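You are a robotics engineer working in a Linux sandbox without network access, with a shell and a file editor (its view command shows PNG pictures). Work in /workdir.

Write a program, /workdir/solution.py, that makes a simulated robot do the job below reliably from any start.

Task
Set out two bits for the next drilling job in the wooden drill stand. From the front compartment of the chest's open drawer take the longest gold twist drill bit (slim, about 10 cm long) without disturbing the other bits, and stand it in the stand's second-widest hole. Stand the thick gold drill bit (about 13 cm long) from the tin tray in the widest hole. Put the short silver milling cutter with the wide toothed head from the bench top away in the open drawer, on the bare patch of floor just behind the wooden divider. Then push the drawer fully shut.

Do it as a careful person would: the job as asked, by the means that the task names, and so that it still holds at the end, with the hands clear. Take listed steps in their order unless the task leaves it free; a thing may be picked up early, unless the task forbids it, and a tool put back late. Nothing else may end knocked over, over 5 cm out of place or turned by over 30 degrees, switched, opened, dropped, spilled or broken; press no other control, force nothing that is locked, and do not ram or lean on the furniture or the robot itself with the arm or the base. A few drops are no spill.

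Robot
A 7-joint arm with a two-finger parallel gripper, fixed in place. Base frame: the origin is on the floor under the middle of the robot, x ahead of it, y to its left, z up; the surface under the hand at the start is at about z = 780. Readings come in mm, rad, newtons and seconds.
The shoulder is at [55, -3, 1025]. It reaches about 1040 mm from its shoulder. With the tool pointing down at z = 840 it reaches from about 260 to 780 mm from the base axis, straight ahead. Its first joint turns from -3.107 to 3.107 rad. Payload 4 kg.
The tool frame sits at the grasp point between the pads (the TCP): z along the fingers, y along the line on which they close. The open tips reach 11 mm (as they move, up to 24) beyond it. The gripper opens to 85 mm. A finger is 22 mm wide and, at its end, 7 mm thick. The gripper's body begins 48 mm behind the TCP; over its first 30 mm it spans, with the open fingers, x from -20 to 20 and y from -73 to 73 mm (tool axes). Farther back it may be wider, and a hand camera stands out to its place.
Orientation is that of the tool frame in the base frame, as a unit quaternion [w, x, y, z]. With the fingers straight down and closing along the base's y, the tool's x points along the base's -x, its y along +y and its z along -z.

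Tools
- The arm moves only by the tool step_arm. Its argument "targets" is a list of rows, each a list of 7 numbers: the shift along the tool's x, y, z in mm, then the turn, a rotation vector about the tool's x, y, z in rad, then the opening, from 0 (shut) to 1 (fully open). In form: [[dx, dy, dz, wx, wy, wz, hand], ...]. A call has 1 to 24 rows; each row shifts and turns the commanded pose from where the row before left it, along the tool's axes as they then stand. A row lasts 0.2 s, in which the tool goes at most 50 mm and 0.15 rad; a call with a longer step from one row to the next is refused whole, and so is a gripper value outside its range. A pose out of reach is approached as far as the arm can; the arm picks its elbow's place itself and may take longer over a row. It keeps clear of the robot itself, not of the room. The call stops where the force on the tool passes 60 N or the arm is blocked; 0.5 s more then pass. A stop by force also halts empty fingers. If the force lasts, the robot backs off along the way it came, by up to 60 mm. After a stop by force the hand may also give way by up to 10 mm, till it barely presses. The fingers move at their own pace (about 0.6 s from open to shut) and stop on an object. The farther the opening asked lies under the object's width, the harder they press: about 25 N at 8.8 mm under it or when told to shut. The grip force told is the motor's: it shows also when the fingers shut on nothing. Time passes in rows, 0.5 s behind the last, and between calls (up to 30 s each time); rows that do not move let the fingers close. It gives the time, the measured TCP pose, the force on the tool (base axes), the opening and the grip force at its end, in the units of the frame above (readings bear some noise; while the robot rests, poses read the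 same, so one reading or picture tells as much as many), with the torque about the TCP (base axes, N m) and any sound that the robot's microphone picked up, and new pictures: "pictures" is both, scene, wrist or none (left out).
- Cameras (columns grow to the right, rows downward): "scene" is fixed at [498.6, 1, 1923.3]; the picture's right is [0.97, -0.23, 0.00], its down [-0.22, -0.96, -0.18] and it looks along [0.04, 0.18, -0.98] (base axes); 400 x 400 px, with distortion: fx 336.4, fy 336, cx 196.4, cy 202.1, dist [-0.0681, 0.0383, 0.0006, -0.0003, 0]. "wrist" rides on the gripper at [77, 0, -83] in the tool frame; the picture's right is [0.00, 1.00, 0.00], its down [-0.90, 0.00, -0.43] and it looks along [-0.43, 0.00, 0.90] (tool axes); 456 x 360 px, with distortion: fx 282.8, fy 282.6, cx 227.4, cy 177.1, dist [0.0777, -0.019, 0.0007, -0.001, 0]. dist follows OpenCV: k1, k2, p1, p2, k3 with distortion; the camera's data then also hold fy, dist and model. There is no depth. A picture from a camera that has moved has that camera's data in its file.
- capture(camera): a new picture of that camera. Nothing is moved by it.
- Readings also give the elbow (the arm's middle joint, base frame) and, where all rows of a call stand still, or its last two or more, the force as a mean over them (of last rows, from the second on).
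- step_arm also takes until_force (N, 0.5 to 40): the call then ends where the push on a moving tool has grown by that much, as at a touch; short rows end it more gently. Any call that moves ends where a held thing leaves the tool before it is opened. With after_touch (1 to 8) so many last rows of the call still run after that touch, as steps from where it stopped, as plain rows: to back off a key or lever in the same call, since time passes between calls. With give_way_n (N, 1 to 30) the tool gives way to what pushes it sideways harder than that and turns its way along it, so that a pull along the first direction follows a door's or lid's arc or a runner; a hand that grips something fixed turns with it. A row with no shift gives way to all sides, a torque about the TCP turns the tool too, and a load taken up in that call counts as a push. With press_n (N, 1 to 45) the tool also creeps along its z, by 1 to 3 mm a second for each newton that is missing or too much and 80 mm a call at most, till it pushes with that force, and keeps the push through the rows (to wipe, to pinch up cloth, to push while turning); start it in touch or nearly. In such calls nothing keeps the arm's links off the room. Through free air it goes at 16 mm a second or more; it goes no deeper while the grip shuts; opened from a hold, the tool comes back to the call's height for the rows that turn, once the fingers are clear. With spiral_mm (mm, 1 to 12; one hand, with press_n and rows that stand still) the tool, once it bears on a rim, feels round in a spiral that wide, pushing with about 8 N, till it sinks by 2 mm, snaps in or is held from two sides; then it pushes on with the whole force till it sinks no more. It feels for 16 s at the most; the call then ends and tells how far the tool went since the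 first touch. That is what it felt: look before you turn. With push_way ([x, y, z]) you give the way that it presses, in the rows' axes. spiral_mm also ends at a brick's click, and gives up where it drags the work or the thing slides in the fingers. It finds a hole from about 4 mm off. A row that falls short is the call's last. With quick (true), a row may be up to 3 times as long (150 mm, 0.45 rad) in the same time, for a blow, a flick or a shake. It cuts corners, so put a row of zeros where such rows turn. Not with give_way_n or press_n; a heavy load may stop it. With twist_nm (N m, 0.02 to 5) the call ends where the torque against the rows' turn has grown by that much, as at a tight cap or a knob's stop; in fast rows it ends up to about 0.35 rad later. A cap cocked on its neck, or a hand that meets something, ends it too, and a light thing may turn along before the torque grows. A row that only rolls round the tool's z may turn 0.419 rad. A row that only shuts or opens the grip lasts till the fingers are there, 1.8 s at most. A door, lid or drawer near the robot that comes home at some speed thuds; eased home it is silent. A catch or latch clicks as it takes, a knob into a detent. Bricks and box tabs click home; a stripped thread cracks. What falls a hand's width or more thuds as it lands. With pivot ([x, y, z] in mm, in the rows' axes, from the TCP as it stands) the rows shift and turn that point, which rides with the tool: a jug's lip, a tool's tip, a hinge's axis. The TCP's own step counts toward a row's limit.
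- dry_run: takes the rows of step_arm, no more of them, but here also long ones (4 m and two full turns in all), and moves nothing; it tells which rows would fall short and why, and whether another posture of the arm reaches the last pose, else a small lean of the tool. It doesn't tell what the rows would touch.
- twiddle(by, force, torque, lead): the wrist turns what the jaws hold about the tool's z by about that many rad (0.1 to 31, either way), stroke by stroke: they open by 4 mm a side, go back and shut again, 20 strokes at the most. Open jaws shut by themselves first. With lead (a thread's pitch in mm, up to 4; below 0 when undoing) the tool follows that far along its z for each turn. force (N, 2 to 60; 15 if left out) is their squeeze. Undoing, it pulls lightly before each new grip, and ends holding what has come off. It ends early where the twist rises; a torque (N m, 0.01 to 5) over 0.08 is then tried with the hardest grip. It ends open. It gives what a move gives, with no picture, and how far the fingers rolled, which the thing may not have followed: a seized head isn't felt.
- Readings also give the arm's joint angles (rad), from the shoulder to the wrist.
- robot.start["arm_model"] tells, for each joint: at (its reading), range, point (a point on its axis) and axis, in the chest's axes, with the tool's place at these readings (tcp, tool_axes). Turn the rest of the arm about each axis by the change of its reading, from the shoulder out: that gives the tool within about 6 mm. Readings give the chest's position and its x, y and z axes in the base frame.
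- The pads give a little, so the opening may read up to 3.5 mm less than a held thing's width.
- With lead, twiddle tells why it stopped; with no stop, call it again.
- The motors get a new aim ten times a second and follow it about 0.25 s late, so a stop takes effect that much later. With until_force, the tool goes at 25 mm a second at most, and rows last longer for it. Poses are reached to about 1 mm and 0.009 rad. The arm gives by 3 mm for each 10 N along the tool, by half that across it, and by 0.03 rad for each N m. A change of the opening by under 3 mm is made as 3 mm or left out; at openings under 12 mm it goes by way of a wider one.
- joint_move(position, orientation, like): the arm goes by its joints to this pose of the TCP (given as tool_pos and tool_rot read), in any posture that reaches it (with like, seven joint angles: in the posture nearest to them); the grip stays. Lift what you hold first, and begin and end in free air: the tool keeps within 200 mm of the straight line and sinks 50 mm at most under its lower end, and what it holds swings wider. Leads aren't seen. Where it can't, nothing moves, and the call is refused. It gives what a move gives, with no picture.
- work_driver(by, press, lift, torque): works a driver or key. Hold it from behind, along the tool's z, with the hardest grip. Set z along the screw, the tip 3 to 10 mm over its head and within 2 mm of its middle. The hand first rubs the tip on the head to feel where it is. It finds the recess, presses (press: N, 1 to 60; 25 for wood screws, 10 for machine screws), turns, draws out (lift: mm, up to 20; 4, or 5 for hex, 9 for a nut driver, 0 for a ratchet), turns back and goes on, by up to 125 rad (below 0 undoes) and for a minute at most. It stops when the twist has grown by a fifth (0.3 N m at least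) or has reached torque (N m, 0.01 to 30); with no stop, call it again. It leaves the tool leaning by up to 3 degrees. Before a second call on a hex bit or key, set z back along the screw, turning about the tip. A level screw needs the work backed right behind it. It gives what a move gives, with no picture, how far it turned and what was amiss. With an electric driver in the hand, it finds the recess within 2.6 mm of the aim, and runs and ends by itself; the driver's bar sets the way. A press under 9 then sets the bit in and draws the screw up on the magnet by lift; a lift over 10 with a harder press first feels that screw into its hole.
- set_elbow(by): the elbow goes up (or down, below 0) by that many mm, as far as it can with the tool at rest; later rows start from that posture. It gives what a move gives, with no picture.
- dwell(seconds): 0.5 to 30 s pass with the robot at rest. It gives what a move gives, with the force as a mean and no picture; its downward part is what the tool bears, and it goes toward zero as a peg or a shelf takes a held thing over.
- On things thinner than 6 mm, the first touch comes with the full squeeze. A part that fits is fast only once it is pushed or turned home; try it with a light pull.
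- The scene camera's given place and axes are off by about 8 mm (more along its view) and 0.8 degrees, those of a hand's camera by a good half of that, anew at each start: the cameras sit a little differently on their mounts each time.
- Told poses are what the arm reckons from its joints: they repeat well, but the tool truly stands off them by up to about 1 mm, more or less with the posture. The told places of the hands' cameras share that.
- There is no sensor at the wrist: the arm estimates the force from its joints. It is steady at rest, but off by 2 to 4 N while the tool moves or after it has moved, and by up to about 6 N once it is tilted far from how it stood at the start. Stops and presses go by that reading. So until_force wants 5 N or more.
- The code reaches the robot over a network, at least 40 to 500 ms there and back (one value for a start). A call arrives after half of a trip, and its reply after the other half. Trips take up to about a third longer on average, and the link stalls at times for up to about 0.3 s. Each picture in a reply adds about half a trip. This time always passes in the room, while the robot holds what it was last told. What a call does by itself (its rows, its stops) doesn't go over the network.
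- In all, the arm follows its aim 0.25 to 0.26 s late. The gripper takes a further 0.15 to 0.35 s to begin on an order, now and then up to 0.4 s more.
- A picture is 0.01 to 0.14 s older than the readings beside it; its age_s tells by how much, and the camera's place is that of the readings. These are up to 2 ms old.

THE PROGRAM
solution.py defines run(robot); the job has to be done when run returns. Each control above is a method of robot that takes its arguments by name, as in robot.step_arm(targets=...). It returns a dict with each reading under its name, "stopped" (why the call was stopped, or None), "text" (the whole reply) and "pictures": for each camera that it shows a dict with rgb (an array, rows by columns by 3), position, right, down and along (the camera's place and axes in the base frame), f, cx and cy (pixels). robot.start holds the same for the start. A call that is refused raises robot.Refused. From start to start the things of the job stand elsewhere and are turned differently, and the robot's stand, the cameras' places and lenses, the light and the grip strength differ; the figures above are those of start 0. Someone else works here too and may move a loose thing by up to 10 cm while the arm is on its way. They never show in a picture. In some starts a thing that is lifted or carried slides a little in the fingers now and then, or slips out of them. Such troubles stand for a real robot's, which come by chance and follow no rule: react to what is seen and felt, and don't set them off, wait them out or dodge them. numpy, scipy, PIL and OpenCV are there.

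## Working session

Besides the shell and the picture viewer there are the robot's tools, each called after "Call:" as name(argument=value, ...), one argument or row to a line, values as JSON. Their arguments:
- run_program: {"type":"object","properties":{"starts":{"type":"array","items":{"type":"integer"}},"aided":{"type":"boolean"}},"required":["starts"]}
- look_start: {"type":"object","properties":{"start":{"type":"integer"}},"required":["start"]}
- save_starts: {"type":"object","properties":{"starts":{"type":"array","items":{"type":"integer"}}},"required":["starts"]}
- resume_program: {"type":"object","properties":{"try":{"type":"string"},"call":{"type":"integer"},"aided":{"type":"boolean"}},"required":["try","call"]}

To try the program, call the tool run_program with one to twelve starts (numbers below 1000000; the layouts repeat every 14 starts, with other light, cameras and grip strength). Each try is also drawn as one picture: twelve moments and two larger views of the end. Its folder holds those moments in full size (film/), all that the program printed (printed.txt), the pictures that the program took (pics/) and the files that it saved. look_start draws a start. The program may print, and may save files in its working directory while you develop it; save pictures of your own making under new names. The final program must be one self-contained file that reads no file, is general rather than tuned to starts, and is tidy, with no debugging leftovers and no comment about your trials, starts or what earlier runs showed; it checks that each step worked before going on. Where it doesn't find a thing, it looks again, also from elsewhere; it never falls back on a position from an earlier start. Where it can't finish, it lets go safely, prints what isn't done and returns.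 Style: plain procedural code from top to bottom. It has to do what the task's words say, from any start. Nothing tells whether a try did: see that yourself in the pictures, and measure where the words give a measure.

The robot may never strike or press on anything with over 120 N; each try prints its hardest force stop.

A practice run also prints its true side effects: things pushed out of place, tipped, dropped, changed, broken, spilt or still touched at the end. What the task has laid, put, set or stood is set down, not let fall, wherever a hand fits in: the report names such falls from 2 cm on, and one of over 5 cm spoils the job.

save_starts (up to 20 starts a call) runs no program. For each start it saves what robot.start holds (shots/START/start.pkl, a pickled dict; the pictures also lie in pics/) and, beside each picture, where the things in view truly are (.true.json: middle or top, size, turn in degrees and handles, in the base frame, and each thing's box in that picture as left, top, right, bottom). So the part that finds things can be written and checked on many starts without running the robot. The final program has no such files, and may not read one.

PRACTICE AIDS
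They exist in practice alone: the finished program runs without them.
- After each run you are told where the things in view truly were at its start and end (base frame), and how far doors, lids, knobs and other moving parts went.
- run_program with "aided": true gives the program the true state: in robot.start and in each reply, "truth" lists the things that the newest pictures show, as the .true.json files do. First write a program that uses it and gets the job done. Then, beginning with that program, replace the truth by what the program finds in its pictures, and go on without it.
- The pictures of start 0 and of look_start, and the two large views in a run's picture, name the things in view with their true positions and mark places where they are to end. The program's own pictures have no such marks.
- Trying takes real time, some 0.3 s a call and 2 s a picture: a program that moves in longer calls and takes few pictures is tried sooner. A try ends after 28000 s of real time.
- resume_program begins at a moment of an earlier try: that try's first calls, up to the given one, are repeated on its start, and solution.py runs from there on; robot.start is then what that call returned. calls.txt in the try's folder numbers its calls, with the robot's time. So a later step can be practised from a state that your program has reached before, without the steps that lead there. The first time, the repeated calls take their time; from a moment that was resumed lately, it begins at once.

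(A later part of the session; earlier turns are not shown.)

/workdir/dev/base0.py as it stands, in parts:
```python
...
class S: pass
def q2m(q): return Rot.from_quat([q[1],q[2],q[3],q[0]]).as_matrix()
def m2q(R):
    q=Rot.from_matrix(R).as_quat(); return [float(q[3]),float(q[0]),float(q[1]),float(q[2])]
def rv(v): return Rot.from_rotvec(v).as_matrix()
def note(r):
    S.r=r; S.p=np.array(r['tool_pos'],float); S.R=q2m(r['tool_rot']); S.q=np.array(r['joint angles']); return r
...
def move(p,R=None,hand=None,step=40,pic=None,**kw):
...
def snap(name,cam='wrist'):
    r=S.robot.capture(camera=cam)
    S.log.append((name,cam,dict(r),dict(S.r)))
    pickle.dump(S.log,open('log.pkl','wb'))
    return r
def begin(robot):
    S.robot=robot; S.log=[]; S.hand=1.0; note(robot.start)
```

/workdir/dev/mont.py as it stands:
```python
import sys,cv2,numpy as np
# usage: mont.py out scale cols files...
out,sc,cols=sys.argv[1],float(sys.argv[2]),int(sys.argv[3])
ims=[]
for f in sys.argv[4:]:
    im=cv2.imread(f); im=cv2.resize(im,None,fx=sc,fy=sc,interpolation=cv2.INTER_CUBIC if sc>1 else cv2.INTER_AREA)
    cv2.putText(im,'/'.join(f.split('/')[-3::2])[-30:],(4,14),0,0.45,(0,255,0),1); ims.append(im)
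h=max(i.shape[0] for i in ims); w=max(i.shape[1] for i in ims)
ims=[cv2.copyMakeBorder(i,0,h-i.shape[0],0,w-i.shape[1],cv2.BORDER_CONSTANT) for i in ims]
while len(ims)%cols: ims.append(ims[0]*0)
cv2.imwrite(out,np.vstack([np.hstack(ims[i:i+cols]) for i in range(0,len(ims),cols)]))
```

View /tmp/a.png

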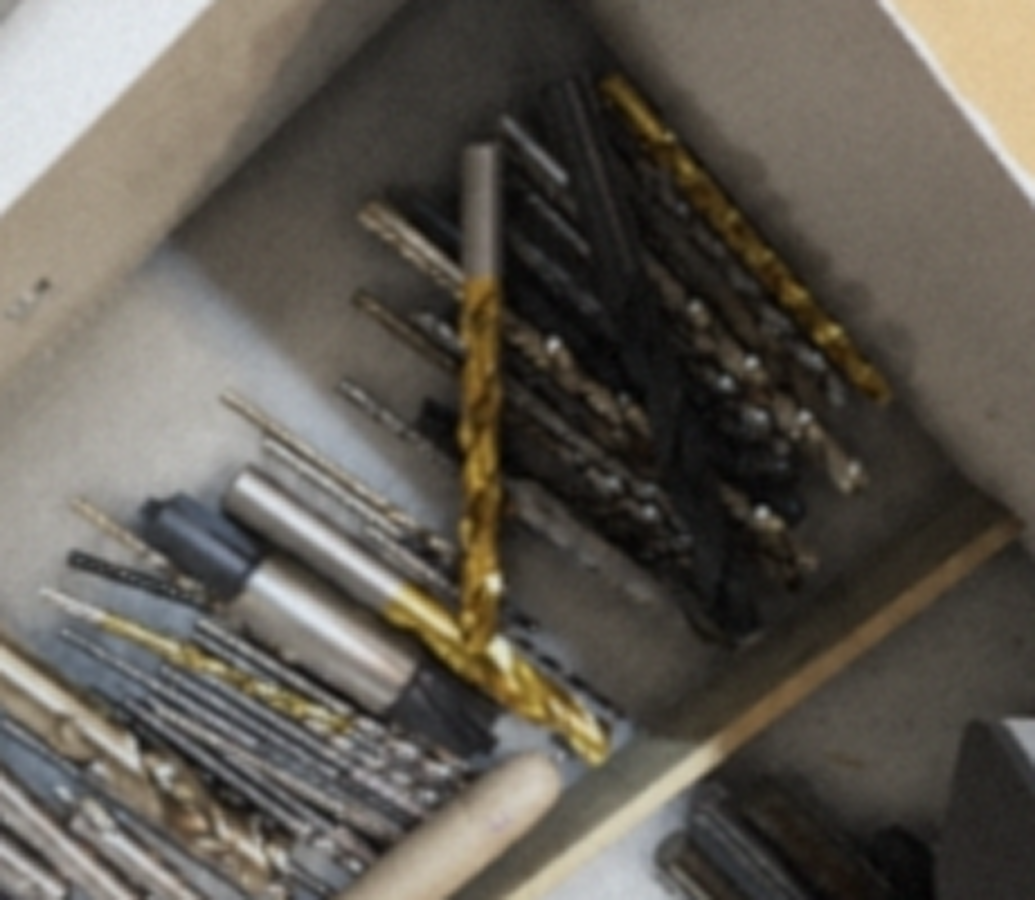

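View /workdir/runs/002_start0/film.png

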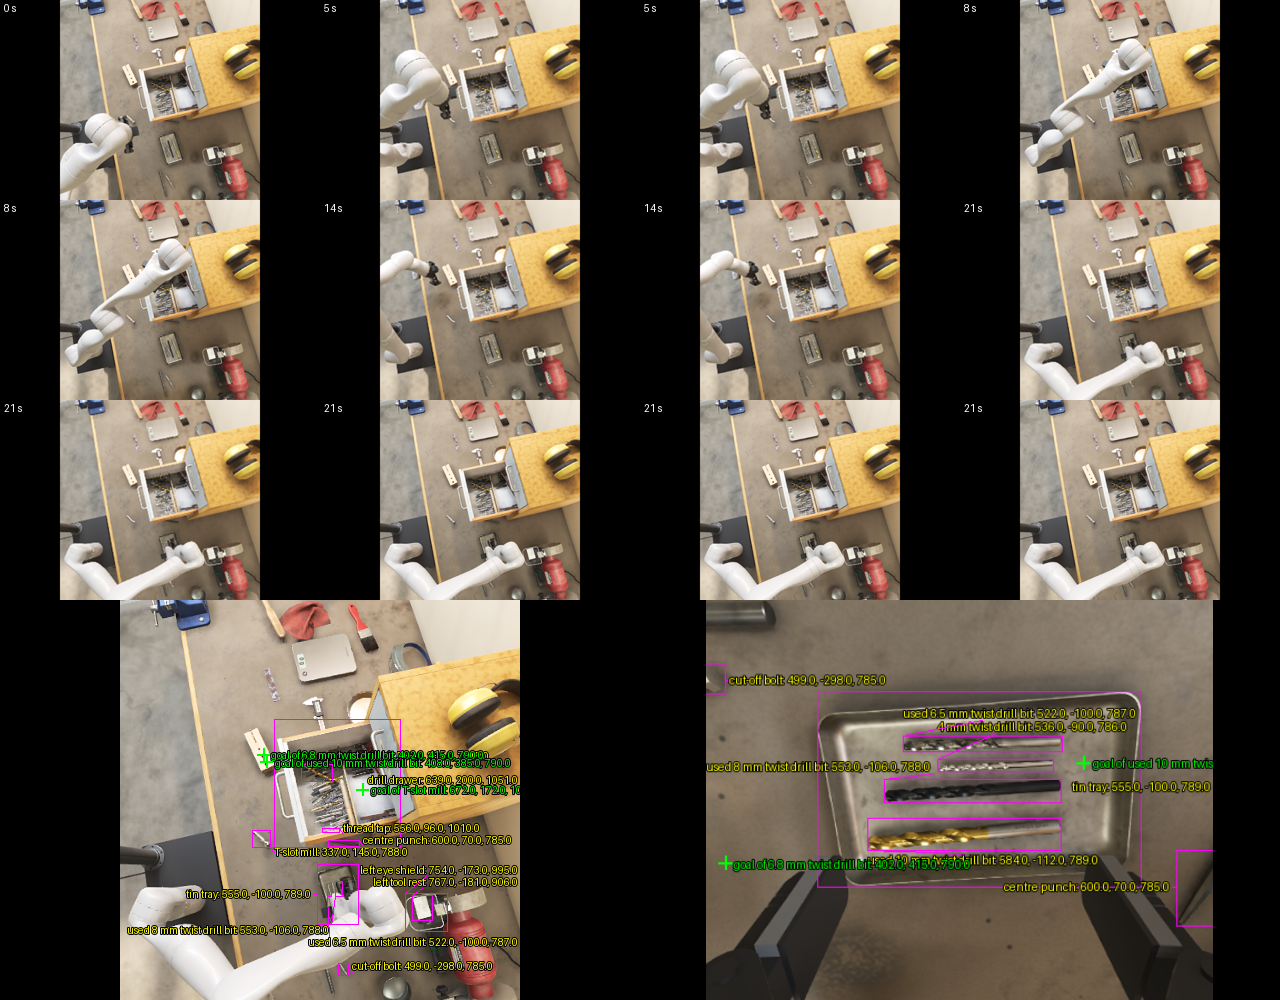

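```bash
cd /workdir
cat > dev/kin.py <<'E'
import numpy as np
from scipy.spatial.transform import Rotation as Rot
def rvm(a,t):
    x,y,z=a; c,s=np.cos(t),np.sin(t); C=1-c
    return np.array([[c+x*x*C,x*y*C-z*s,x*z*C+y*s],[y*x*C+z*s,c+y*y*C,y*z*C-x*s],[z*x*C-y*s,z*y*C+x*s,c+z*z*C]])
class Arm:
    def __init__(s,start):
        m=start['arm_model']; s.o=np.array(start['chest position']); s.at=np.array(m['at']); s.rng=np.array(m['range'])
        s.pt=np.array(m['point'])+s.o; s.ax=np.array(m['axis']); s.ax/=np.linalg.norm(s.ax,axis=1)[:,None]
        s.tcp=np.array(m['tcp'])+s.o; s.R=Rot.from_matrix(np.array(m['tool_axes']).T).as_matrix()
    def fk(s,q):
        R=np.eye(3); t=np.zeros(3); P=[];A=[]
        for i in range(7):
            P.append(R@s.pt[i]+t); A.append(R@s.ax[i])
            Ri=rvm(s.ax[i],q[i]-s.at[i]); t=t+R@(s.pt[i]-Ri@s.pt[i]); R=R@Ri
        return R@s.tcp+t,R@s.R,np.array(P),np.array(A)
    def ik(s,p,R,q0,it=60,up=0.3,clip=True):
        q=np.array(q0,float)
        for k in range(it):
            pp,RR,P,A=s.fk(q)
            e=np.r_[(p-pp)/300,Rot.from_matrix(R@RR.T).as_rotvec()]
            J=np.vstack([np.cross(A,pp-P).T/300,A.T])
            Ji=J.T@np.linalg.inv(J@J.T+1e-4*np.eye(6))
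            g=np.zeros(7); g[:3]=np.cross(A[:3],P[3]-P[:3])[:,2]/300
            dq=Ji@e+(np.eye(7)-Ji@J)@g*up*(k<it-5)
            dq*=min(1,0.3/max(abs(dq).max(),1e-9)); q+=dq
            if clip: q=np.clip(q,s.rng[:,0],s.rng[:,1])
        pp,RR,P,A=s.fk(q)
        return q,np.linalg.norm(p-pp)+300*np.linalg.norm(Rot.from_matrix(R@RR.T).as_rotvec()),P
E
cat > /tmp/t.py <<'E'
import sys,pickle; sys.path.insert(0,'/workdir/dev')
from kin import *
from base0 import q2m,down,rv
st=pickle.load(open('shots/0/start.pkl','rb')); a=Arm(st)
L=pickle.load(open('runs/002_start0/log.pkl','rb'))
for l in L:
    r=l[3]; p,R,P,A=a.fk(r['joint angles']); print(l[0],p-r['tool_pos'],np.degrees(Rot.from_matrix(R.T@q2m(r['tool_rot'])).as_rotvec()),P[3]-r['elbow'])
p,R,P,A=a.fk(np.zeros(7)); print(p,R,P,A,sep='\n')
for s in range(14):
    b=Arm(pickle.load(open(f'shots/{s}/start.pkl','rb'))); p,R,P,A=b.fk(np.zeros(7)); print(p,P[3],R[:,0])
E
python3 /tmp/t.py; python3 -c "
import cv2,numpy as np
a=cv2.imread('shots/10/pics/000_wrist.png')[220:,:150];b=cv2.imread('runs/002_start0/pics/019_wrist.png')[220:,:150];c=cv2.imread('runs/002_start0/pics/019_wrist.png')[220:,-150:]
im=np.hstack([a,b,c]); im=(255*(im/255.)**0.6).astype(np.uint8)
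cv2.imwrite('/tmp/a.png',cv2.resize(im,None,fx=4,fy=4,interpolation=cv2.INTER_CUBIC))"
```

```text
a [-0.21  0.03  0.34] [0.04 0.08 0.1 ] [-0.62 -0.42  0.35]
b [-0.47 -0.21  0.21] [-0.07 -0.03  0.04] [-0.71 -0.82  0.39]
c [-0.21 -0.11  0.11] [0.04 0.03 0.04] [-0.    0.05 -0.14]
d [-0.43 -0.47  0.3 ] [-0.02  0.06  0.09] [ 0.21 -0.65  0.59]
s [-0.43 -0.47  0.3 ] [-0.02  0.06  0.09] [ 0.21 -0.65  0.59]
e [-0.3  -0.08 -0.62] [-0.04 -0.09  0.07] [-0.21 -0.47  0.24]
f [-0.49 -0.1   0.13] [0.02 0.08 0.01] [-0.37 -0.77 -0.32]
g [-0.03 -0.09 -0.31] [-0.05  0.09 -0.04] [-0.11  0.29 -0.61]
h [-0.7   0.09 -0.38] [ 0.1  -0.03 -0.05] [-0.27  0.03  0.17]
s2 [-0.7   0.09 -0.38] [ 0.1  -0.03 -0.05] [-0.27  0.03  0.17]
[  59.89    1.17 2069.44]
[[-1.  0.  0.]
 [-0. -1.  0.]
 [ 0.  0.  1.]]
[[  59.9    -0.1   896.4 ]
 [  59.91   -5.49 1024.8 ]
 [  59.85  -11.86 1235.14]
 [  59.83   -5.49 1445.57]
 [  59.91    0.87 1654.  ]
 [  59.92    1.01 1759.93]
 [  59.9     1.17 1927.34]]
[[ 0.  0.  1.]
 [-0.  1.  0.]
 [ 0.  0. -1.]
 [-0.  1. -0.]
 [-0. -0. -1.]
 [-0.  1. -0.]
 [-0. -0. -1.]]
[  59.89    1.17 2069.44] [  59.83   -5.49 1445.57] [-1. -0.  0.]
[  59.97    1.45 2069.52] [  60.09   -5.3  1445.63] [-1.  0. -0.]
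[  59.91    1.33 2069.5 ] [  60.07   -5.42 1445.62] [-1.  0. -0.]
[  59.99    1.44 2069.3 ] [  60.1    -5.28 1445.45] [-1.  0.  0.]
[  59.88    1.02 2069.45] [  59.95   -5.62 1445.56] [-1. -0. -0.]
[  59.99    1.28 2069.41] [  59.89   -5.42 1445.54] [-1.  0.  0.]
[  60.13    1.33 2069.44] [  60.05   -5.36 1445.52] [-1.  0.  0.]
[  60.      1.43 2069.58] [  59.96   -5.28 1445.67] [-1. -0. -0.]
[  60.27    1.2  2069.33] [  60.11   -5.51 1445.44] [-1. -0.  0.]
[  60.24    1.46 2069.5 ] [  60.16   -5.35 1445.6 ] [-1.  0. -0.]
[  59.84    1.32 2069.42] [  60.06   -5.33 1445.58] [-1.  0. -0.]
[  59.78    1.34 2069.44] [  59.92   -5.49 1445.55] [-1. -0. -0.]
[  60.1     1.23 2069.24] [  60.1    -5.36 1445.35] [-1.  0. -0.]
[  59.97    1.55 2069.48] [  59.96   -5.3  1445.58] [-1.  0. -0.]
```

View /tmp/a.png

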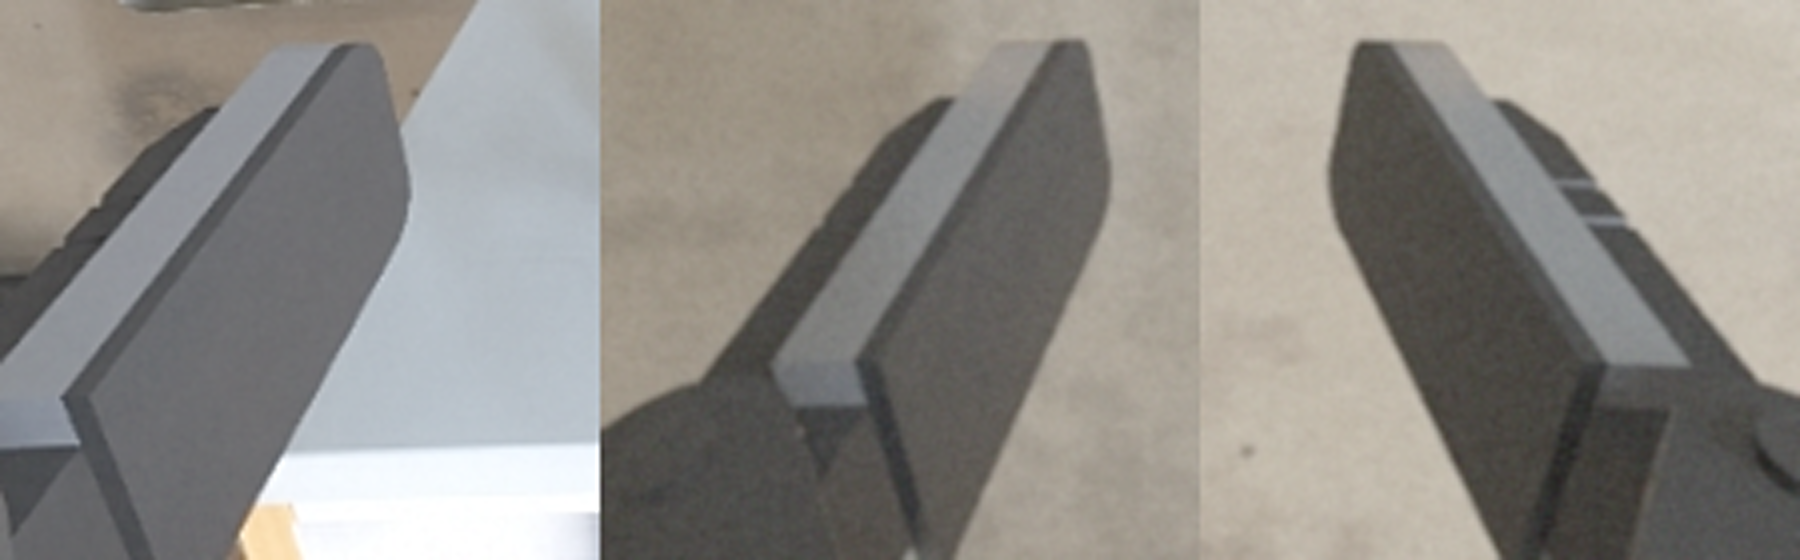

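```bash
cd /workdir; cat >> dev/base0.py <<'E'
def ori(yaw=0,lean=0,side=0):
    # yaw: heading of tool x (camera side); lean>0: fingers swing toward that heading; side: about tool x
    return rv([0,0,np.radians(yaw)])@np.diag([1.,-1,-1])@rv([0,np.radians(lean),0])@rv([np.radians(side),0,0])
def seed(p,R):
    az=np.arctan2(p[1],p[0]-60); 
    psi=np.arctan2(R[1,1],R[0,1])+np.pi/2
    return np.array([az,0.4,0,1.3,0,1.2,(psi-az+np.pi)%(2*np.pi)-np.pi])
def jmove(p,R,pic=None,like=None):
    p=np.array(p,float)
    q,e,P=S.arm.ik(p,R,seed(p,R) if like is None else like)
    try:
        r=note(S.robot.joint_move(position=[float(v) for v in p],orientation=m2q(R),like=[float(v) for v in q]))
    except S.robot.Refused as x:
        print('REFUSED',x,q,e); return
    print('jmove t=%.1f'%r['time'],'err',S.p-p,np.degrees(Rot.from_matrix(R.T@S.R).as_rotvec()),'q',S.q,'plan',q,'%.1f'%e,r['stopped'])
    if pic: snap(pic)
def camto(c,R):
    return np.array(c,float)-R@np.array([77,0,-83.])
def grip(h):
    S.hand=h; r=note(S.robot.step_arm(targets=[[0,0,0,0,0,0,h]])); print('grip',h*85,r['opening'],r['gripper_force'],r['time']); return r
E
python3 - <<'E'
s=open('/workdir/dev/base0.py').read()
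s=s.replace("note(robot.start)","note(robot.start); S.arm=Arm(robot.start)")
open('/workdir/dev/base0.py','w').write(s)
E
cat > dev/e1.py <<'E'
def run(robot):
    begin(robot)
    jmove([350,100,1300],ori(0,25),pic='sv0')
    print(S.r['text'])
    move([400,200,1330],ori(0,25),pic='sv1')
    move([400,50,1330],ori(0,45),pic='sv2')
    move([400,350,1330],ori(0,45),pic='sv3')
    move([330,200,1250],ori(0,70),pic='sv4')
    move([520,200,1250],ori(0,25),pic='dr0')
    move([540,260,1190],ori(0,25),pic='dr1')
    move([540,140,1190],ori(0,25),pic='dr2')
    move([560,200,1180],ori(0,35),pic='dr3')
    move([550,261,1160],ori(-42,15),pic='dr4')
    move([550,261,1090],ori(-42,5),hand=0.25,pic='dr5')
    move([550,261,1170],ori(-42,20),hand=1)
    move([330,200,1200],ori(0,25))
    c=np.array([330,100,780.])
    k=0
    for yaw,lean,side,d in [(0,25,0,300),(0,25,0,200),(60,25,0,220),(120,20,0,220),(60,0,0,220),(0,0,0,220),(-60,25,0,220),(-110,25,0,220),(-60,45,0,220),(0,45,0,220),(0,25,20,220),(0,25,-20,220),(0,25,0,220)]:
        R=ori(yaw,lean,side); a=R@np.array([-.43,0,.903])
        move(camto(c-a*d,R),R,pic='cal%d'%k); k+=1
    for h in (0.75,0.5,0.3,0.2,0.12,0.0,0.2,1.0):
        grip(h); snap('f%.2f'%h)
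E
cat dev/kin.py dev/base0.py dev/e1.py > solution.py; python3 -c "
import sys; sys.path.insert(0,'dev')
from base0 import *
print(ori(0,25), ori(-42,10))"
```

```text
[[ 0.91  0.    0.42]
 [ 0.   -1.    0.  ]
 [ 0.42  0.   -0.91]] [[ 0.73 -0.67  0.13]
 [-0.66 -0.74 -0.12]
 [ 0.17  0.   -0.98]]
```

Call:
run_program(
  starts=[0],
  aided=true,
)

```text
start 0: the program ran to its end; ended at 67 s after 66 calls; force stops 0; side effects: none; picture: runs/003_start0/film.png
truly, at the start (base frame, mm): 6.8 mm twist drill bit middle [556.0, 261.0, 1015.0], turned -42.0 degrees; 8 mm hole of the drill stand top [402.0, 415.0, 790.0], turned -77.0 degrees; used 10 mm twist drill bit middle [584.0, -112.0, 789.0], turned -84.0 degrees; 10 mm hole of the drill stand top [408.0, 385.0, 790.0], turned -77.0 degrees; T-slot mill middle [337.0, 145.0, 788.0], turned -55.0 degrees; drill drawer back compartment top [672.0, 172.0, 1005.0], turned -90.0 degrees; drill drawer middle [639.0, 200.0, 1051.0], slid to 232.0 (shut 0.0, open 285.0); thread tap middle [556.0, 96.0, 1010.0], turned -4.0 degrees; spotting drill middle [548.0, 126.0, 1009.0], turned 4.0 degrees; end mill middle [562.0, 115.0, 1007.0], turned 8.0 degrees; spotting drill middle [567.0, 137.0, 1009.0], turned -1.0 degrees; stub drill bit middle [560.0, 162.0, 1013.0], turned 7.0 degrees; thread tap middle [593.0, 105.0, 1007.0], turned 9.0 degrees; transfer punch middle [571.0, 151.0, 1006.0], turned -171.0 degrees; thread tap middle [592.0, 115.0, 1007.0], turned 9.0 degrees; centre drill middle [599.0, 100.0, 1007.0], turned 5.0 degrees
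truly, at the end (base frame, mm): 6.8 mm twist drill bit middle [556.0, 261.0, 1015.0], turned -42.0 degrees; 8 mm hole of the drill stand top [402.0, 415.0, 790.0], turned -77.0 degrees; used 10 mm twist drill bit middle [584.0, -112.0, 789.0], turned -84.0 degrees; 10 mm hole of the drill stand top [408.0, 385.0, 790.0], turned -77.0 degrees; T-slot mill middle [337.0, 145.0, 788.0], turned -55.0 degrees; drill drawer back compartment top [672.0, 172.0, 1005.0], turned -90.0 degrees; drill drawer middle [639.0, 200.0, 1051.0], slid to 232.0 (shut 0.0, open 285.0); spotting drill middle [548.0, 126.0, 1009.0], turned 4.0 degrees; thread tap middle [556.0, 96.0, 1010.0], turned -4.0 degrees; end mill middle [562.0, 115.0, 1007.0], turned 8.0 degrees; stub drill bit middle [560.0, 162.0, 1013.0], turned 7.0 degrees; 4 mm twist drill bit middle [558.0, 186.0, 1010.0], turned 22.0 degrees; spotting drill middle [567.0, 137.0, 1009.0], turned -1.0 degrees; reamer middle [566.0, 178.0, 1008.0], turned 15.0 degrees; transfer punch middle [571.0, 151.0, 1006.0], turned -171.0 degrees; 3 mm twist drill bit middle [555.0, 233.0, 1006.0], turned 11.0 degrees
truly, parts that move: drill drawer slides from 0 (shut) to 285 (open) mm: 232 at the start, 232 to 232 on the way, 232 at the end
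q [ 0.51  0.16 -0.05  1.43  0.37  1.05 -0.66] F [0.7, -2.2, 0.3] open 85.2
move t=27.1 err [-0.6  0.3  1.3] [ 0.06  0.14 -0.26] q [ 0.65  0.57  0.04  0.73  0.24  1.77 -1.28] F [0.4, -1.8, 0.2] open 85.2
move t=28.6 err [ 0.5  0.2 -1. ] [ 0.21 -0.29 -0.01] q [ 0.53  0.59 -0.01  0.91  0.08  1.61 -1.26] F [3.7, -2.3, 2.9] open 21.2
move t=30.3 err [-0.5  0.   0.5] [-0.01  0.24  0.02] q [ 0.71  0.56  0.07  0.75  0.31  1.75 -1.31] F [-0.3, -0.9, 1.1] open 85.2
move t=32.1 err [-0.6 -0.3  0. ] [ 0.02  0.29 -0.11] q [ 0.81 -0.17 -0.11  1.61  0.33  1.43 -0.93] F [1.8, -1.5, -0.6] open 85.2
move t=34.4 err [-1.62  1.3  -0.07] [ 0.09 -0.4   0.14] q [ 0.72 -0.27 -0.02  2.44  0.45  0.7  -1.05] F [2.0, -0.2, 0.3] open 85.2
move t=35.6 err [ 0.79  0.6  62.24] [-0.02 -0.4   0.11] q [ 0.54 -0.17 -0.16  2.53  0.52  0.51 -1.13] F [2.6, -3.5, 2.3] open 85.2
move t=36.7 err [-15.14  28.92  41.64] [-24.64  -0.29  53.64] q [ 0.29 -0.18 -0.35  2.53  0.42  0.46 -0.98] F [1.9, -2.8, 2.2] open 85.2
move t=38.7 err [-41.11  19.04  37.8 ] [-42.91   2.71 104.93] q [-0.42 -0.28 -0.78  2.53 -0.23  0.41 -0.07] F [2.0, -1.1, 1.0] open 85.2
move t=41.0 err [0.3  0.06 0.34] [-0.1  -0.06 -0.26] q [-0.3   0.33 -0.85  2.16  0.35  0.79  0.28] F [0.5, 0.6, -0.8] open 85.2
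move t=43.5 err [-0.1   0.5   0.34] [ 0.   -0.11  0.23] q [-0.13  0.27 -0.56  2.16  0.2   0.77 -0.56] F [-0.2, -0.7, -1.4] open 85.2
move t=46.1 err [-0.14  0.08  0.64] [0.31 0.02 0.02] q [ 0.95  0.29  0.05  2.23  0.53  0.87 -2.34] F [1.4, -0.8, 0.8] open 85.2
move t=48.2 err [ 0.04  0.06 -0.86] [-0.27  0.26  0.31] q [ 0.81  0.49  0.21  1.89  0.16  1.14 -2.62] F [-0.7, -1.9, 0.2] open 85.2
move t=50.4 err [-0.03 -0.45  0.57] [ 0.35 -0.17 -0.29] q [ 1.29  0.58  0.09  2.11  0.61  1.09 -2.71] F [2.4, -3.6, 0.6] open 85.2
move t=52.0 err [15.54 28.3  -0.03] [-19.8   -0.17  19.98] q [ 1.41  0.45 -0.07  2.53  1.06  0.88 -2.96] F [2.6, 0.8, 0.5] open 85.2
move t=53.0 err [-22.72  67.56 -11.84] [-35.43  23.37  19.33] q [ 1.23  0.47 -0.29  2.53  1.1   0.97 -3.03] F [1.8, 1.0, 0.6] open 85.2
move t=54.7 err [-0.32 -0.06  0.36] [ 0.08 -0.02 -0.06] q [ 0.56  0.39 -0.71  2.33  0.94  1.02 -2.06] F [0.8, -2.3, 1.4] open 85.2
move t=56.2 err [ 1.03 14.3  -2.56] [-7.12  0.12  0.3 ] q [ 0.07  0.19 -0.99  2.53  1.07  0.7  -1.98] F [1.0, -0.6, 0.6] open 85.2
grip 63.75 64.4 0.0 57.5
grip 42.5 42.4 0.1 58.7
grip 25.5 25.2 0.1 59.9
grip 17.0 17.2 0.0 61.1
grip 10.2 10.4 0.0 62.4
grip 0.0 0.0 19.2 63.6
grip 17.0 16.8 0.1 64.8
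grip 85.0 85.2 0.0 66.7
```

```bash
cd /workdir; head -24 runs/003_start0/printed.txt | cut -c1-220; python3 dev/mont.py /tmp/a.png 1.0 4 $(ls runs/003_start0/pics/*wrist.png | sed -n 2,12p) $(ls runs/003_start0/pics/*wrist.png | tail -4 | head -1)
```

```text
jmove t=9.3 err [ 0.1 -0.3  0. ] [ 0.16  0.07 -0.2 ] q [ 0.42 -0.22 -0.08  1.31  0.19  1.66 -0.45] plan [ 0.46 -0.22 -0.06  1.31  0.2   1.66 -0.46] 0.0 None
time: 9.3
tool_pos: [350.1, 99.7, 1300.0]
tool_rot: [-0.001, 0.976, 0.002, 0.217]
ft_force: [2.4, -1.7, -0.9]
wrist_torque: [0.2, 0.29, 0.06]
opening: 85.2
gripper_force: 0.0
joint angles: [0.422, -0.218, -0.08, 1.307, 0.188, 1.662, -0.445]
elbow: [-20.9, -41.7, 1435.0]
chest position: [-0.1, -0.1, 1024.8]
chest axes: [[1.0, 0.0, 0.0], [0.0, 1.0, 0.0], [0.0, 0.0, 1.0]]
move t=10.5 err [-0.3  0.5 -0.4] [-0.27 -0.04  0.17] q [ 0.52  0.07 -0.28  0.95  0.34  1.8  -0.67] F [0.8, -0.8, 0.0] open 85.2
move t=11.9 err [ 0.9 -0.2 -0.2] [-0.04 -0.33  0.11] q [ 0.43 -0.37  0.03  1.51  0.3   1.28 -0.38] F [1.3, 0.3, -0.6] open 85.2
move t=14.9 err [-0.5 -1.5  0.7] [ 0.09  0.28 -0.21] q [ 0.72  0.24 -0.76  1.02  0.96  1.71 -1.19] F [2.0, -0.6, -0.6] open 85.2
move t=17.4 err [ 0.3  2.4 -0.4] [ 0.22 -0.11  0.29] q [ 0.61 -0.35 -0.69  2.05  1.04  1.18 -1.65] F [1.2, -0.5, 0.4] open 85.2
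move t=19.4 err [-0.2 -1.2  0.1] [ 0.02  0.07 -0.11] q [ 0.51  0.2  -0.04  1.07  0.23  1.5  -0.52] F [1.9, -1.7, 1.3] open 85.2
move t=21.3 err [-0.4 -0.9  0.4] [-0.21  0.07  0.42] q [ 0.6   0.3  -0.06  1.13  0.29  1.36 -0.67] F [1.2, -0.6, 1.5] open 85.2
move t=23.3 err [ 0.3  1.7 -0.9] [-0.09 -0.04 -0.14] q [ 0.37  0.15 -0.01  1.32  0.17  1.26 -0.4 ] F [0.3, -0.9, 1.4] open 85.2
move t=25.1 err [ 0.4 -1.7  0.7] [-0.25 -0.09  0.04] q [ 0.51  0.16 -0.05  1.43  0.37  1.05 -0.66] F [0.7, -2.2, 0.3] open 85.2
move t=27.1 err [-0.6  0.3  1.3] [ 0.06  0.14 -0.26] q [ 0.65  0.57  0.04  0.73  0.24  1.77 -1.28] F [0.4, -1.8, 0.2] open 85.2
move t=28.6 err [ 0.5  0.2 -1. ] [ 0.21 -0.29 -0.01] q [ 0.53  0.59 -0.01  0.91  0.08  1.61 -1.26] F [3.7, -2.3, 2.9] open 21.2
move t=30.3 err [-0.5  0.   0.5] [-0.01  0.24  0.02] q [ 0.71  0.56  0.07  0.75  0.31  1.75 -1.31] F [-0.3, -0.9, 1.1] open 85.2
move t=32.1 err [-0.6 -0.3  0. ] [ 0.02  0.29 -0.11] q [ 0.81 -0.17 -0.11  1.61  0.33  1.43 -0.93] F [1.8, -1.5, -0.6] open 85.2
```

View /tmp/a.png

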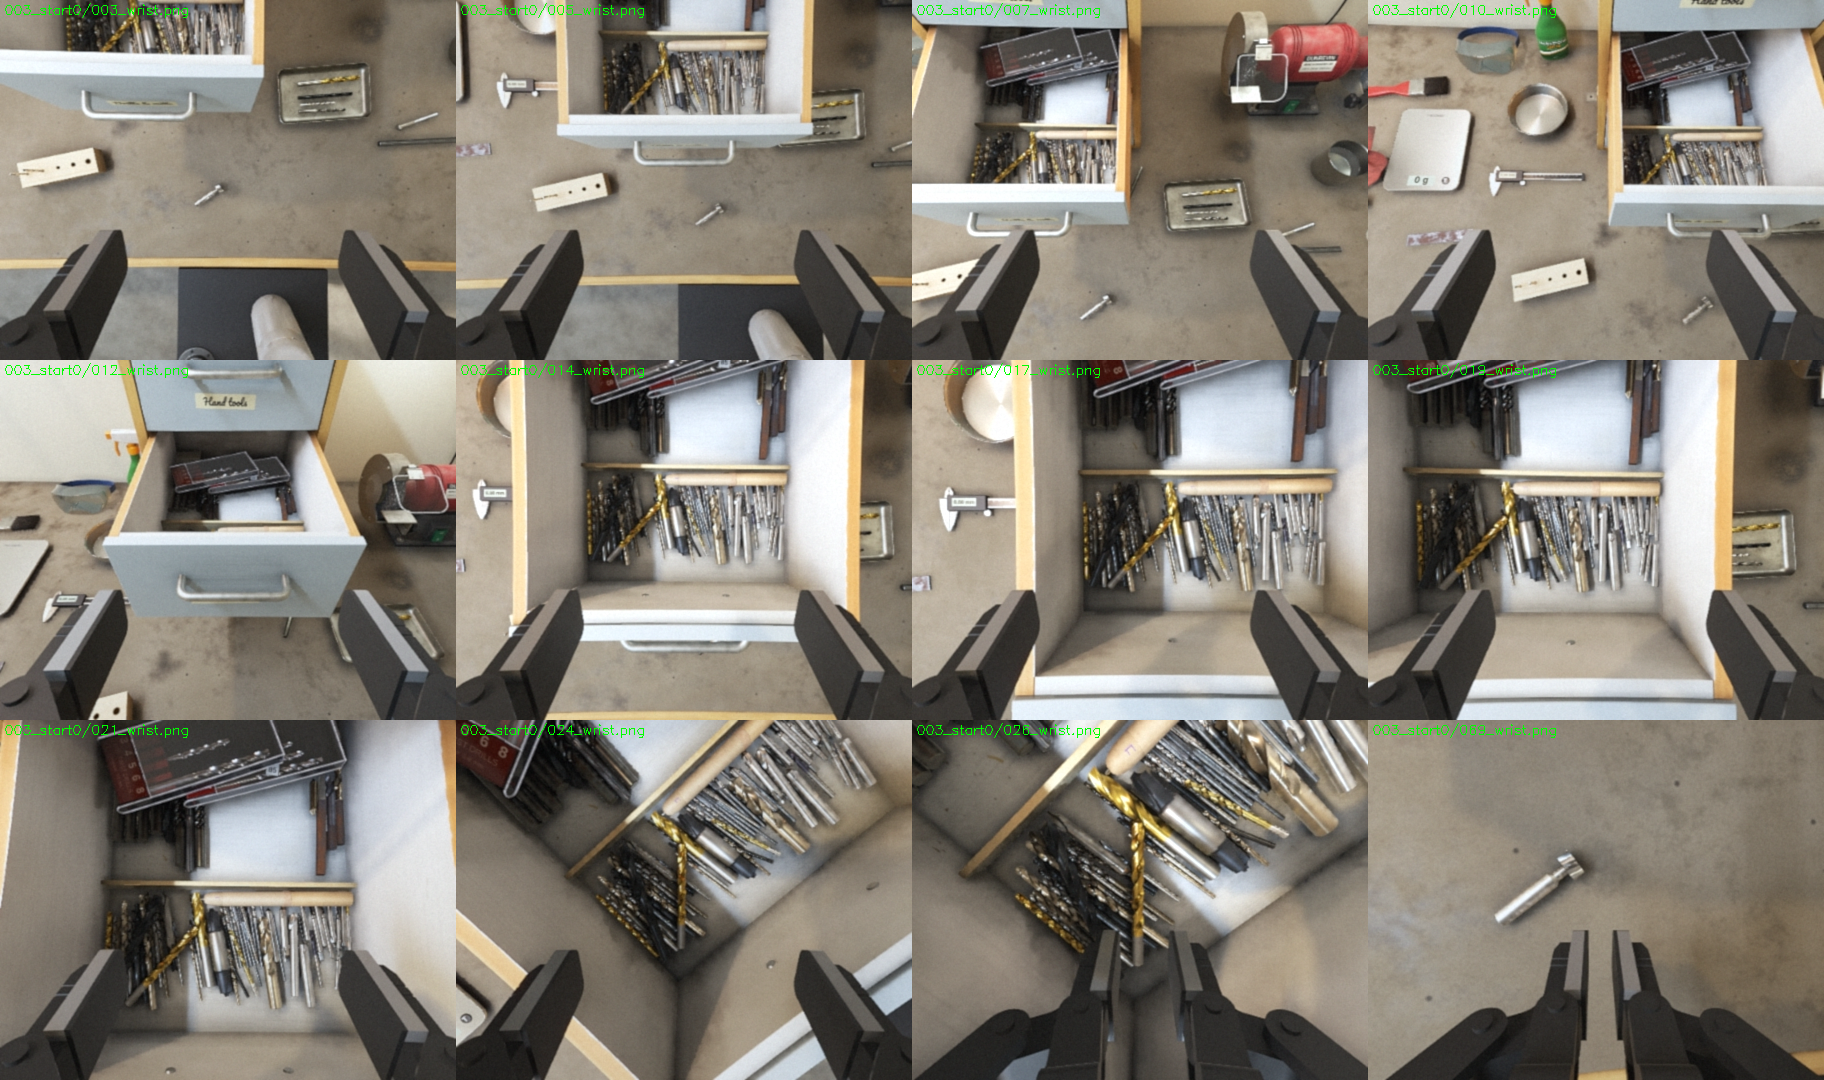

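```bash
cd /workdir; cat > dev/cam.py <<'E'
import numpy as np, cv2, pickle
from scipy.spatial.transform import Rotation as Rot
from scipy.optimize import least_squares
np.set_printoptions(precision=2, suppress=True, linewidth=200)
class Cam:
    def __init__(s,pic,cor=np.zeros(6)):
        R=Rot.from_matrix(np.array([pic['right'],pic['down'],pic['along']]).T).as_matrix()
        s.R0=R; s.c0=np.array(pic['position'],float); s.rgb=pic['rgb']
        s.K=np.array([[pic['f'],0,pic['cx']],[0,pic['fy'],pic['cy']],[0,0,1.]]); s.D=np.array(pic['dist'],float)
        s.set(cor)
    def set(s,cor):
        s.c=s.c0+s.R0@cor[:3]; s.R=s.R0@Rot.from_rotvec(np.radians(cor[3:6])).as_matrix(); return s
    def proj(s,P):
        P=np.asarray(P,float); X=(P-s.c)@s.R; x=X[...,0]/X[...,2]; y=X[...,1]/X[...,2]; r=x*x+y*y; k1,k2,p1,p2,k3=s.D
        g=1+k1*r+k2*r*r
        return np.stack([s.K[0,0]*(x*g+2*p1*x*y+p2*(r+2*x*x))+s.K[0,2],s.K[1,1]*(y*g+p1*(r+2*y*y)+2*p2*x*y)+s.K[1,2]],-1)
    def norm(s,uv):
        n=cv2.undistortPointsIter(np.asarray(uv,float).reshape(-1,1,2),s.K,s.D,None,None,(3,20,1e-9)).reshape(-1,2); return np.c_[n,np.ones(len(n))]
    def ray(s,uv):
        d=s.norm(uv)@s.R.T; return d/np.linalg.norm(d,axis=1)[:,None]
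    def onz(s,uv,z):
        d=s.ray(uv); return s.c+d*((z-s.c[2])/d[:,2])[:,None]
def tri(cams,uvs):
    A=np.zeros((3,3)); b=np.zeros(3)
    for c,uv in zip(cams,uvs):
        d=c.ray([uv])[0]; M=np.eye(3)-np.outer(d,d); A+=M; b+=M@c.c
    P=np.linalg.solve(A,b); return P,[float(np.linalg.norm(c.proj(P)-uv).round(1)) for c,uv in zip(cams,uvs)]
def load(run):
    return {l[0]:(l[2]['pictures'][l[1]],l[3],l[2].get('truth')) for l in pickle.load(open(run+'/log.pkl','rb'))}
E
cat > dev/ba.py <<'E'
import sys; sys.path.insert(0,'/workdir/dev')
from cam import *
def ba(L,names,verbose=True):
    cams=[Cam(L[n][0]) for n in names]
    sift=cv2.SIFT_create(contrastThreshold=0.01,enable_precise_upscale=True); F=[]
    for c in cams:
        g=cv2.cvtColor(c.rgb,cv2.COLOR_RGB2GRAY); m=np.full(g.shape,255,np.uint8); m[220:]=0
        k,d=sift.detectAndCompute(g,m); F.append((np.array([p.pt for p in k]),d,np.array([p.size for p in k])))
    pairs=[]
    def epi(a,b,na,nb):
        da=na@a.R.T; db=nb@b.R.T; t=b.c-a.c
        n1=np.cross(t,da); n2=np.cross(t,db)
        return 283*(n1*db).sum(1)/np.sqrt(((n1@b.R)[:,:2]**2).sum(1)+((n2@a.R)[:,:2]**2).sum(1))
    for i in range(len(cams)):
        for j in range(i):
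            if np.linalg.norm(cams[i].c-cams[j].c)<40: continue
            m=[a for a,b in cv2.BFMatcher().knnMatch(F[i][1],F[j][1],k=2) if a.distance<0.7*b.distance and F[i][2][a.queryIdx]<8]
            if len(m)<10: continue
            na=cams[i].norm(F[i][0][[a.queryIdx for a in m]]); nb=cams[j].norm(F[j][0][[a.trainIdx for a in m]])
            ok=abs(epi(cams[i],cams[j],na,nb))<10
            pairs.append((i,j,na[ok],nb[ok]))
    def res(x):
        for c in cams:
            c.set(x)
        return np.concatenate([epi(cams[i],cams[j],a,b) for i,j,a,b in pairs])
    x=np.zeros(6)
    for sc in(3,1,0.4):
        r=least_squares(res,x,loss='cauchy',f_scale=sc); x=r.x
    if verbose: print(len(r.fun),'cor',x,'med',np.median(abs(r.fun)),'sd',0.4*np.sqrt(np.diag(np.linalg.inv(r.jac.T@r.jac))))
    return x
if __name__=='__main__':
    L=load(sys.argv[1]); N=list(L)
    ba(L,[n for n in N if n[:2] in('sv','dr','ca')])
    ba(L,[n for n in N if n[:2] in('sv','dr')])
    ba(L,[n for n in N if n[:2] in('ca',)])
E
python3 dev/ba.py runs/003_start0; python3 - <<'E'
import sys; sys.path.insert(0,'/workdir/dev')
from cam import *
from base0 import q2m
L=load('/workdir/runs/003_start0')
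a=[];b=[]
for n,(p,r,t) in L.items():
    c=Cam(p); R=q2m(r['tool_rot']); a.append(R.T@(c.c-r['tool_pos'])); b.append(R.T@c.R)
np.set_printoptions(precision=4)
print(np.mean(a,0),np.std(a,0)); print(np.mean(b,0)); print(np.degrees(np.arcsin(-np.mean(b,0)[0,2])))
E
```

```text
2312 cor [-2.35  0.71  3.9  -0.3   0.05  0.2 ] med 0.3857566585880547 sd [0.13 0.14 0.22 0.03 0.02 0.03]
1296 cor [-2.37 -1.18  3.75 -0.48  0.09  0.15] med 0.4308721737295863 sd [0.26 0.26 0.29 0.05 0.04 0.03]
927 cor [-1.8   1.46  4.14 -0.15 -0.11  0.65] med 0.32698382419913413 sd [0.26 0.24 0.73 0.06 0.06 0.14]
[ 77.814   -0.3055 -82.648 ] [0.4555 0.4087 0.2985]
[[ 0.0011 -0.9029 -0.4299]
 [ 1.      0.0011  0.0002]
 [ 0.0003 -0.4299  0.9029]]
25.459451112500915
```

```bash
cd /workdir; python3 - <<'E'
import sys; sys.path.insert(0,'/workdir/dev')
from cam import *
from base0 import q2m
L=load('/workdir/runs/003_start0')
for n,(p,r,t) in L.items():
    c=Cam(p); R=q2m(r['tool_rot']); print(n,R.T@(c.c-r['tool_pos']),np.degrees(Rot.from_matrix(R.T@c.R@Rot.from_euler('x',-25.45,degrees=True).as_matrix()@Rot.from_euler('z',-90,degrees=True).as_matrix()).as_rotvec()),p['age_s'])
for s in range(14):
    r=pickle.load(open(f'shots/{s}/start.pkl','rb')); c=Cam(r['pictures']['wrist']); R=q2m(r['tool_rot']); print(s,R.T@(c.c-r['tool_pos']),(R.T@c.R)[:,2]*100,c.K[0,0],c.K[:2,2],c.D*100)
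E
```

```text
sv0 [ 77.88  -0.36 -82.47] [ -0.12 -50.94  -0.06] 0.097
sv1 [ 77.68  -0.14 -82.31] [ -0.   -50.92  -0.07] 0.097
sv2 [ 77.3    0.22 -82.9 ] [  0.08 -50.81  -0.12] 0.088
sv3 [ 77.84  -0.14 -82.13] [  0.   -50.87  -0.06] 0.1
sv4 [ 76.99   0.   -81.75] [  0.02 -50.91  -0.02] 0.103
dr0 [ 77.87  -0.08 -82.92] [  0.04 -50.87  -0.02] 0.095
dr1 [ 77.96  -0.17 -82.87] [  0.05 -50.88  -0.06] 0.104
dr2 [ 77.81  -0.29 -82.8 ] [ -0.11 -50.93  -0.09] 0.103
dr3 [ 77.49  -0.29 -82.38] [ -0.02 -50.93  -0.12] 0.111
dr4 [ 77.69  -1.04 -82.47] [  0.02 -50.95  -0.18] 0.08
dr5 [ 77.77  -0.84 -83.  ] [ -0.06 -50.89  -0.07] 0.094
cal0 [ 77.89  -0.21 -82.46] [ -0.09 -50.9   -0.03] 0.094
cal1 [ 77.84  -0.22 -82.82] [ -0.01 -50.93  -0.06] 0.101
cal2 [ 78.02  -0.05 -82.73] [ -0.04 -50.88  -0.01] 0.107
cal3 [ 78.18   0.28 -82.47] [  0.08 -50.91  -0.15] 0.109
cal4 [ 77.4    0.9  -83.08] [ -0.07 -50.87  -0.04] 0.102
cal5 [ 77.83  -0.41 -83.16] [ -0.03 -50.93  -0.09] 0.113
cal6 [ 77.04  -1.   -83.  ] [ -0.03 -50.8   -0.03] 0.083
cal7 [ 76.59  -1.05 -83.18] [  0.05 -51.    -0.11] 0.086
cal8 [ 77.13  -1.08 -82.52] [  0.06 -50.93  -0.05] 0.089
cal9 [ 77.63  -0.76 -82.3 ] [ -0.01 -50.91  -0.05] 0.08
cal10 [ 77.71  -0.49 -82.5 ] [  0.03 -50.92  -0.  ] 0.103
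cal11 [ 77.84  -0.49 -82.72] [  0.02 -50.92  -0.01] 0.091
cal12 [ 78.38  -0.27 -82.61] [ -0.05 -50.98   0.05] 0.091
f0.75 [ 78.42  -0.22 -82.62] [ -0.02 -50.91  -0.08] 0.102
f0.50 [ 78.32  -0.21 -82.66] [ -0.02 -50.92  -0.08] 0.102
f0.30 [ 78.42  -0.22 -82.62] [ -0.02 -50.92  -0.08] 0.092
f0.20 [ 78.32  -0.21 -82.66] [ -0.02 -50.92  -0.08] 0.082
f0.12 [ 78.32  -0.21 -82.66] [ -0.02 -50.92  -0.08] 0.082
f0.00 [ 78.32  -0.21 -82.66] [ -0.02 -50.92  -0.08] 0.082
f1.00 [ 78.32  -0.21 -82.66] [ -0.02 -50.92  -0.08] 0.084
0 [ 75.57   0.11 -82.85] [-43.07   0.09  90.25] 282.8 [227.4 177.1] [ 7.77 -1.9   0.07 -0.1   0.  ]
1 [ 77.    -1.05 -83.  ] [-43.09   0.05  90.24] 282.8 [227.4 177.1] [ 7.77 -1.9   0.07 -0.1   0.  ]
2 [ 78.    -0.36 -83.3 ] [-43.05   0.    90.26] 282.8 [227.4 177.1] [ 7.77 -1.9   0.07 -0.1   0.  ]
3 [ 77.03   1.22 -82.95] [-42.95   0.03  90.31] 282.8 [227.4 177.1] [ 7.77 -1.9   0.07 -0.1   0.  ]
4 [ 77.5   0.7 -82.6] [-43.03   0.04  90.27] 282.8 [227.4 177.1] [ 7.77 -1.9   0.07 -0.1   0.  ]
5 [ 75.84  -0.85 -82.75] [-43.12  -0.02  90.23] 282.8 [227.4 177.1] [ 7.77 -1.9   0.07 -0.1   0.  ]
6 [ 76.3   1.  -83. ] [-42.9   -0.04  90.33] 282.8 [227.4 177.1] [ 7.77 -1.9   0.07 -0.1   0.  ]
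7 [ 77.03   0.87 -82.95] [-42.93  -0.02  90.32] 282.8 [227.4 177.1] [ 7.77 -1.9   0.07 -0.1   0.  ]
8 [ 77.73  -0.01 -83.06] [-42.9   -0.11  90.33] 282.8 [227.4 177.1] [ 7.77 -1.9   0.07 -0.1   0.  ]
9 [ 75.7   -0.55 -82.8 ] [-43.04   0.03  90.26] 282.8 [227.4 177.1] [ 7.77 -1.9   0.07 -0.1   0.  ]
10 [ 78.23  -0.2  -83.06] [-42.97  -0.01  90.3 ] 282.8 [227.4 177.1] [ 7.77 -1.9   0.07 -0.1   0.  ]
11 [ 77.8   -0.73 -83.4 ] [-43.07   0.01  90.25] 282.8 [227.4 177.1] [ 7.77 -1.9   0.07 -0.1   0.  ]
12 [ 76.8   0.9 -83. ] [-43.07   0.08  90.25] 282.8 [227.4 177.1] [ 7.77 -1.9   0.07 -0.1   0.  ]
13 [ 77.8   0.8 -82.8] [-43.03  -0.13  90.27] 282.8 [227.4 177.1] [ 7.77 -1.9   0.07 -0.1   0.  ]
```

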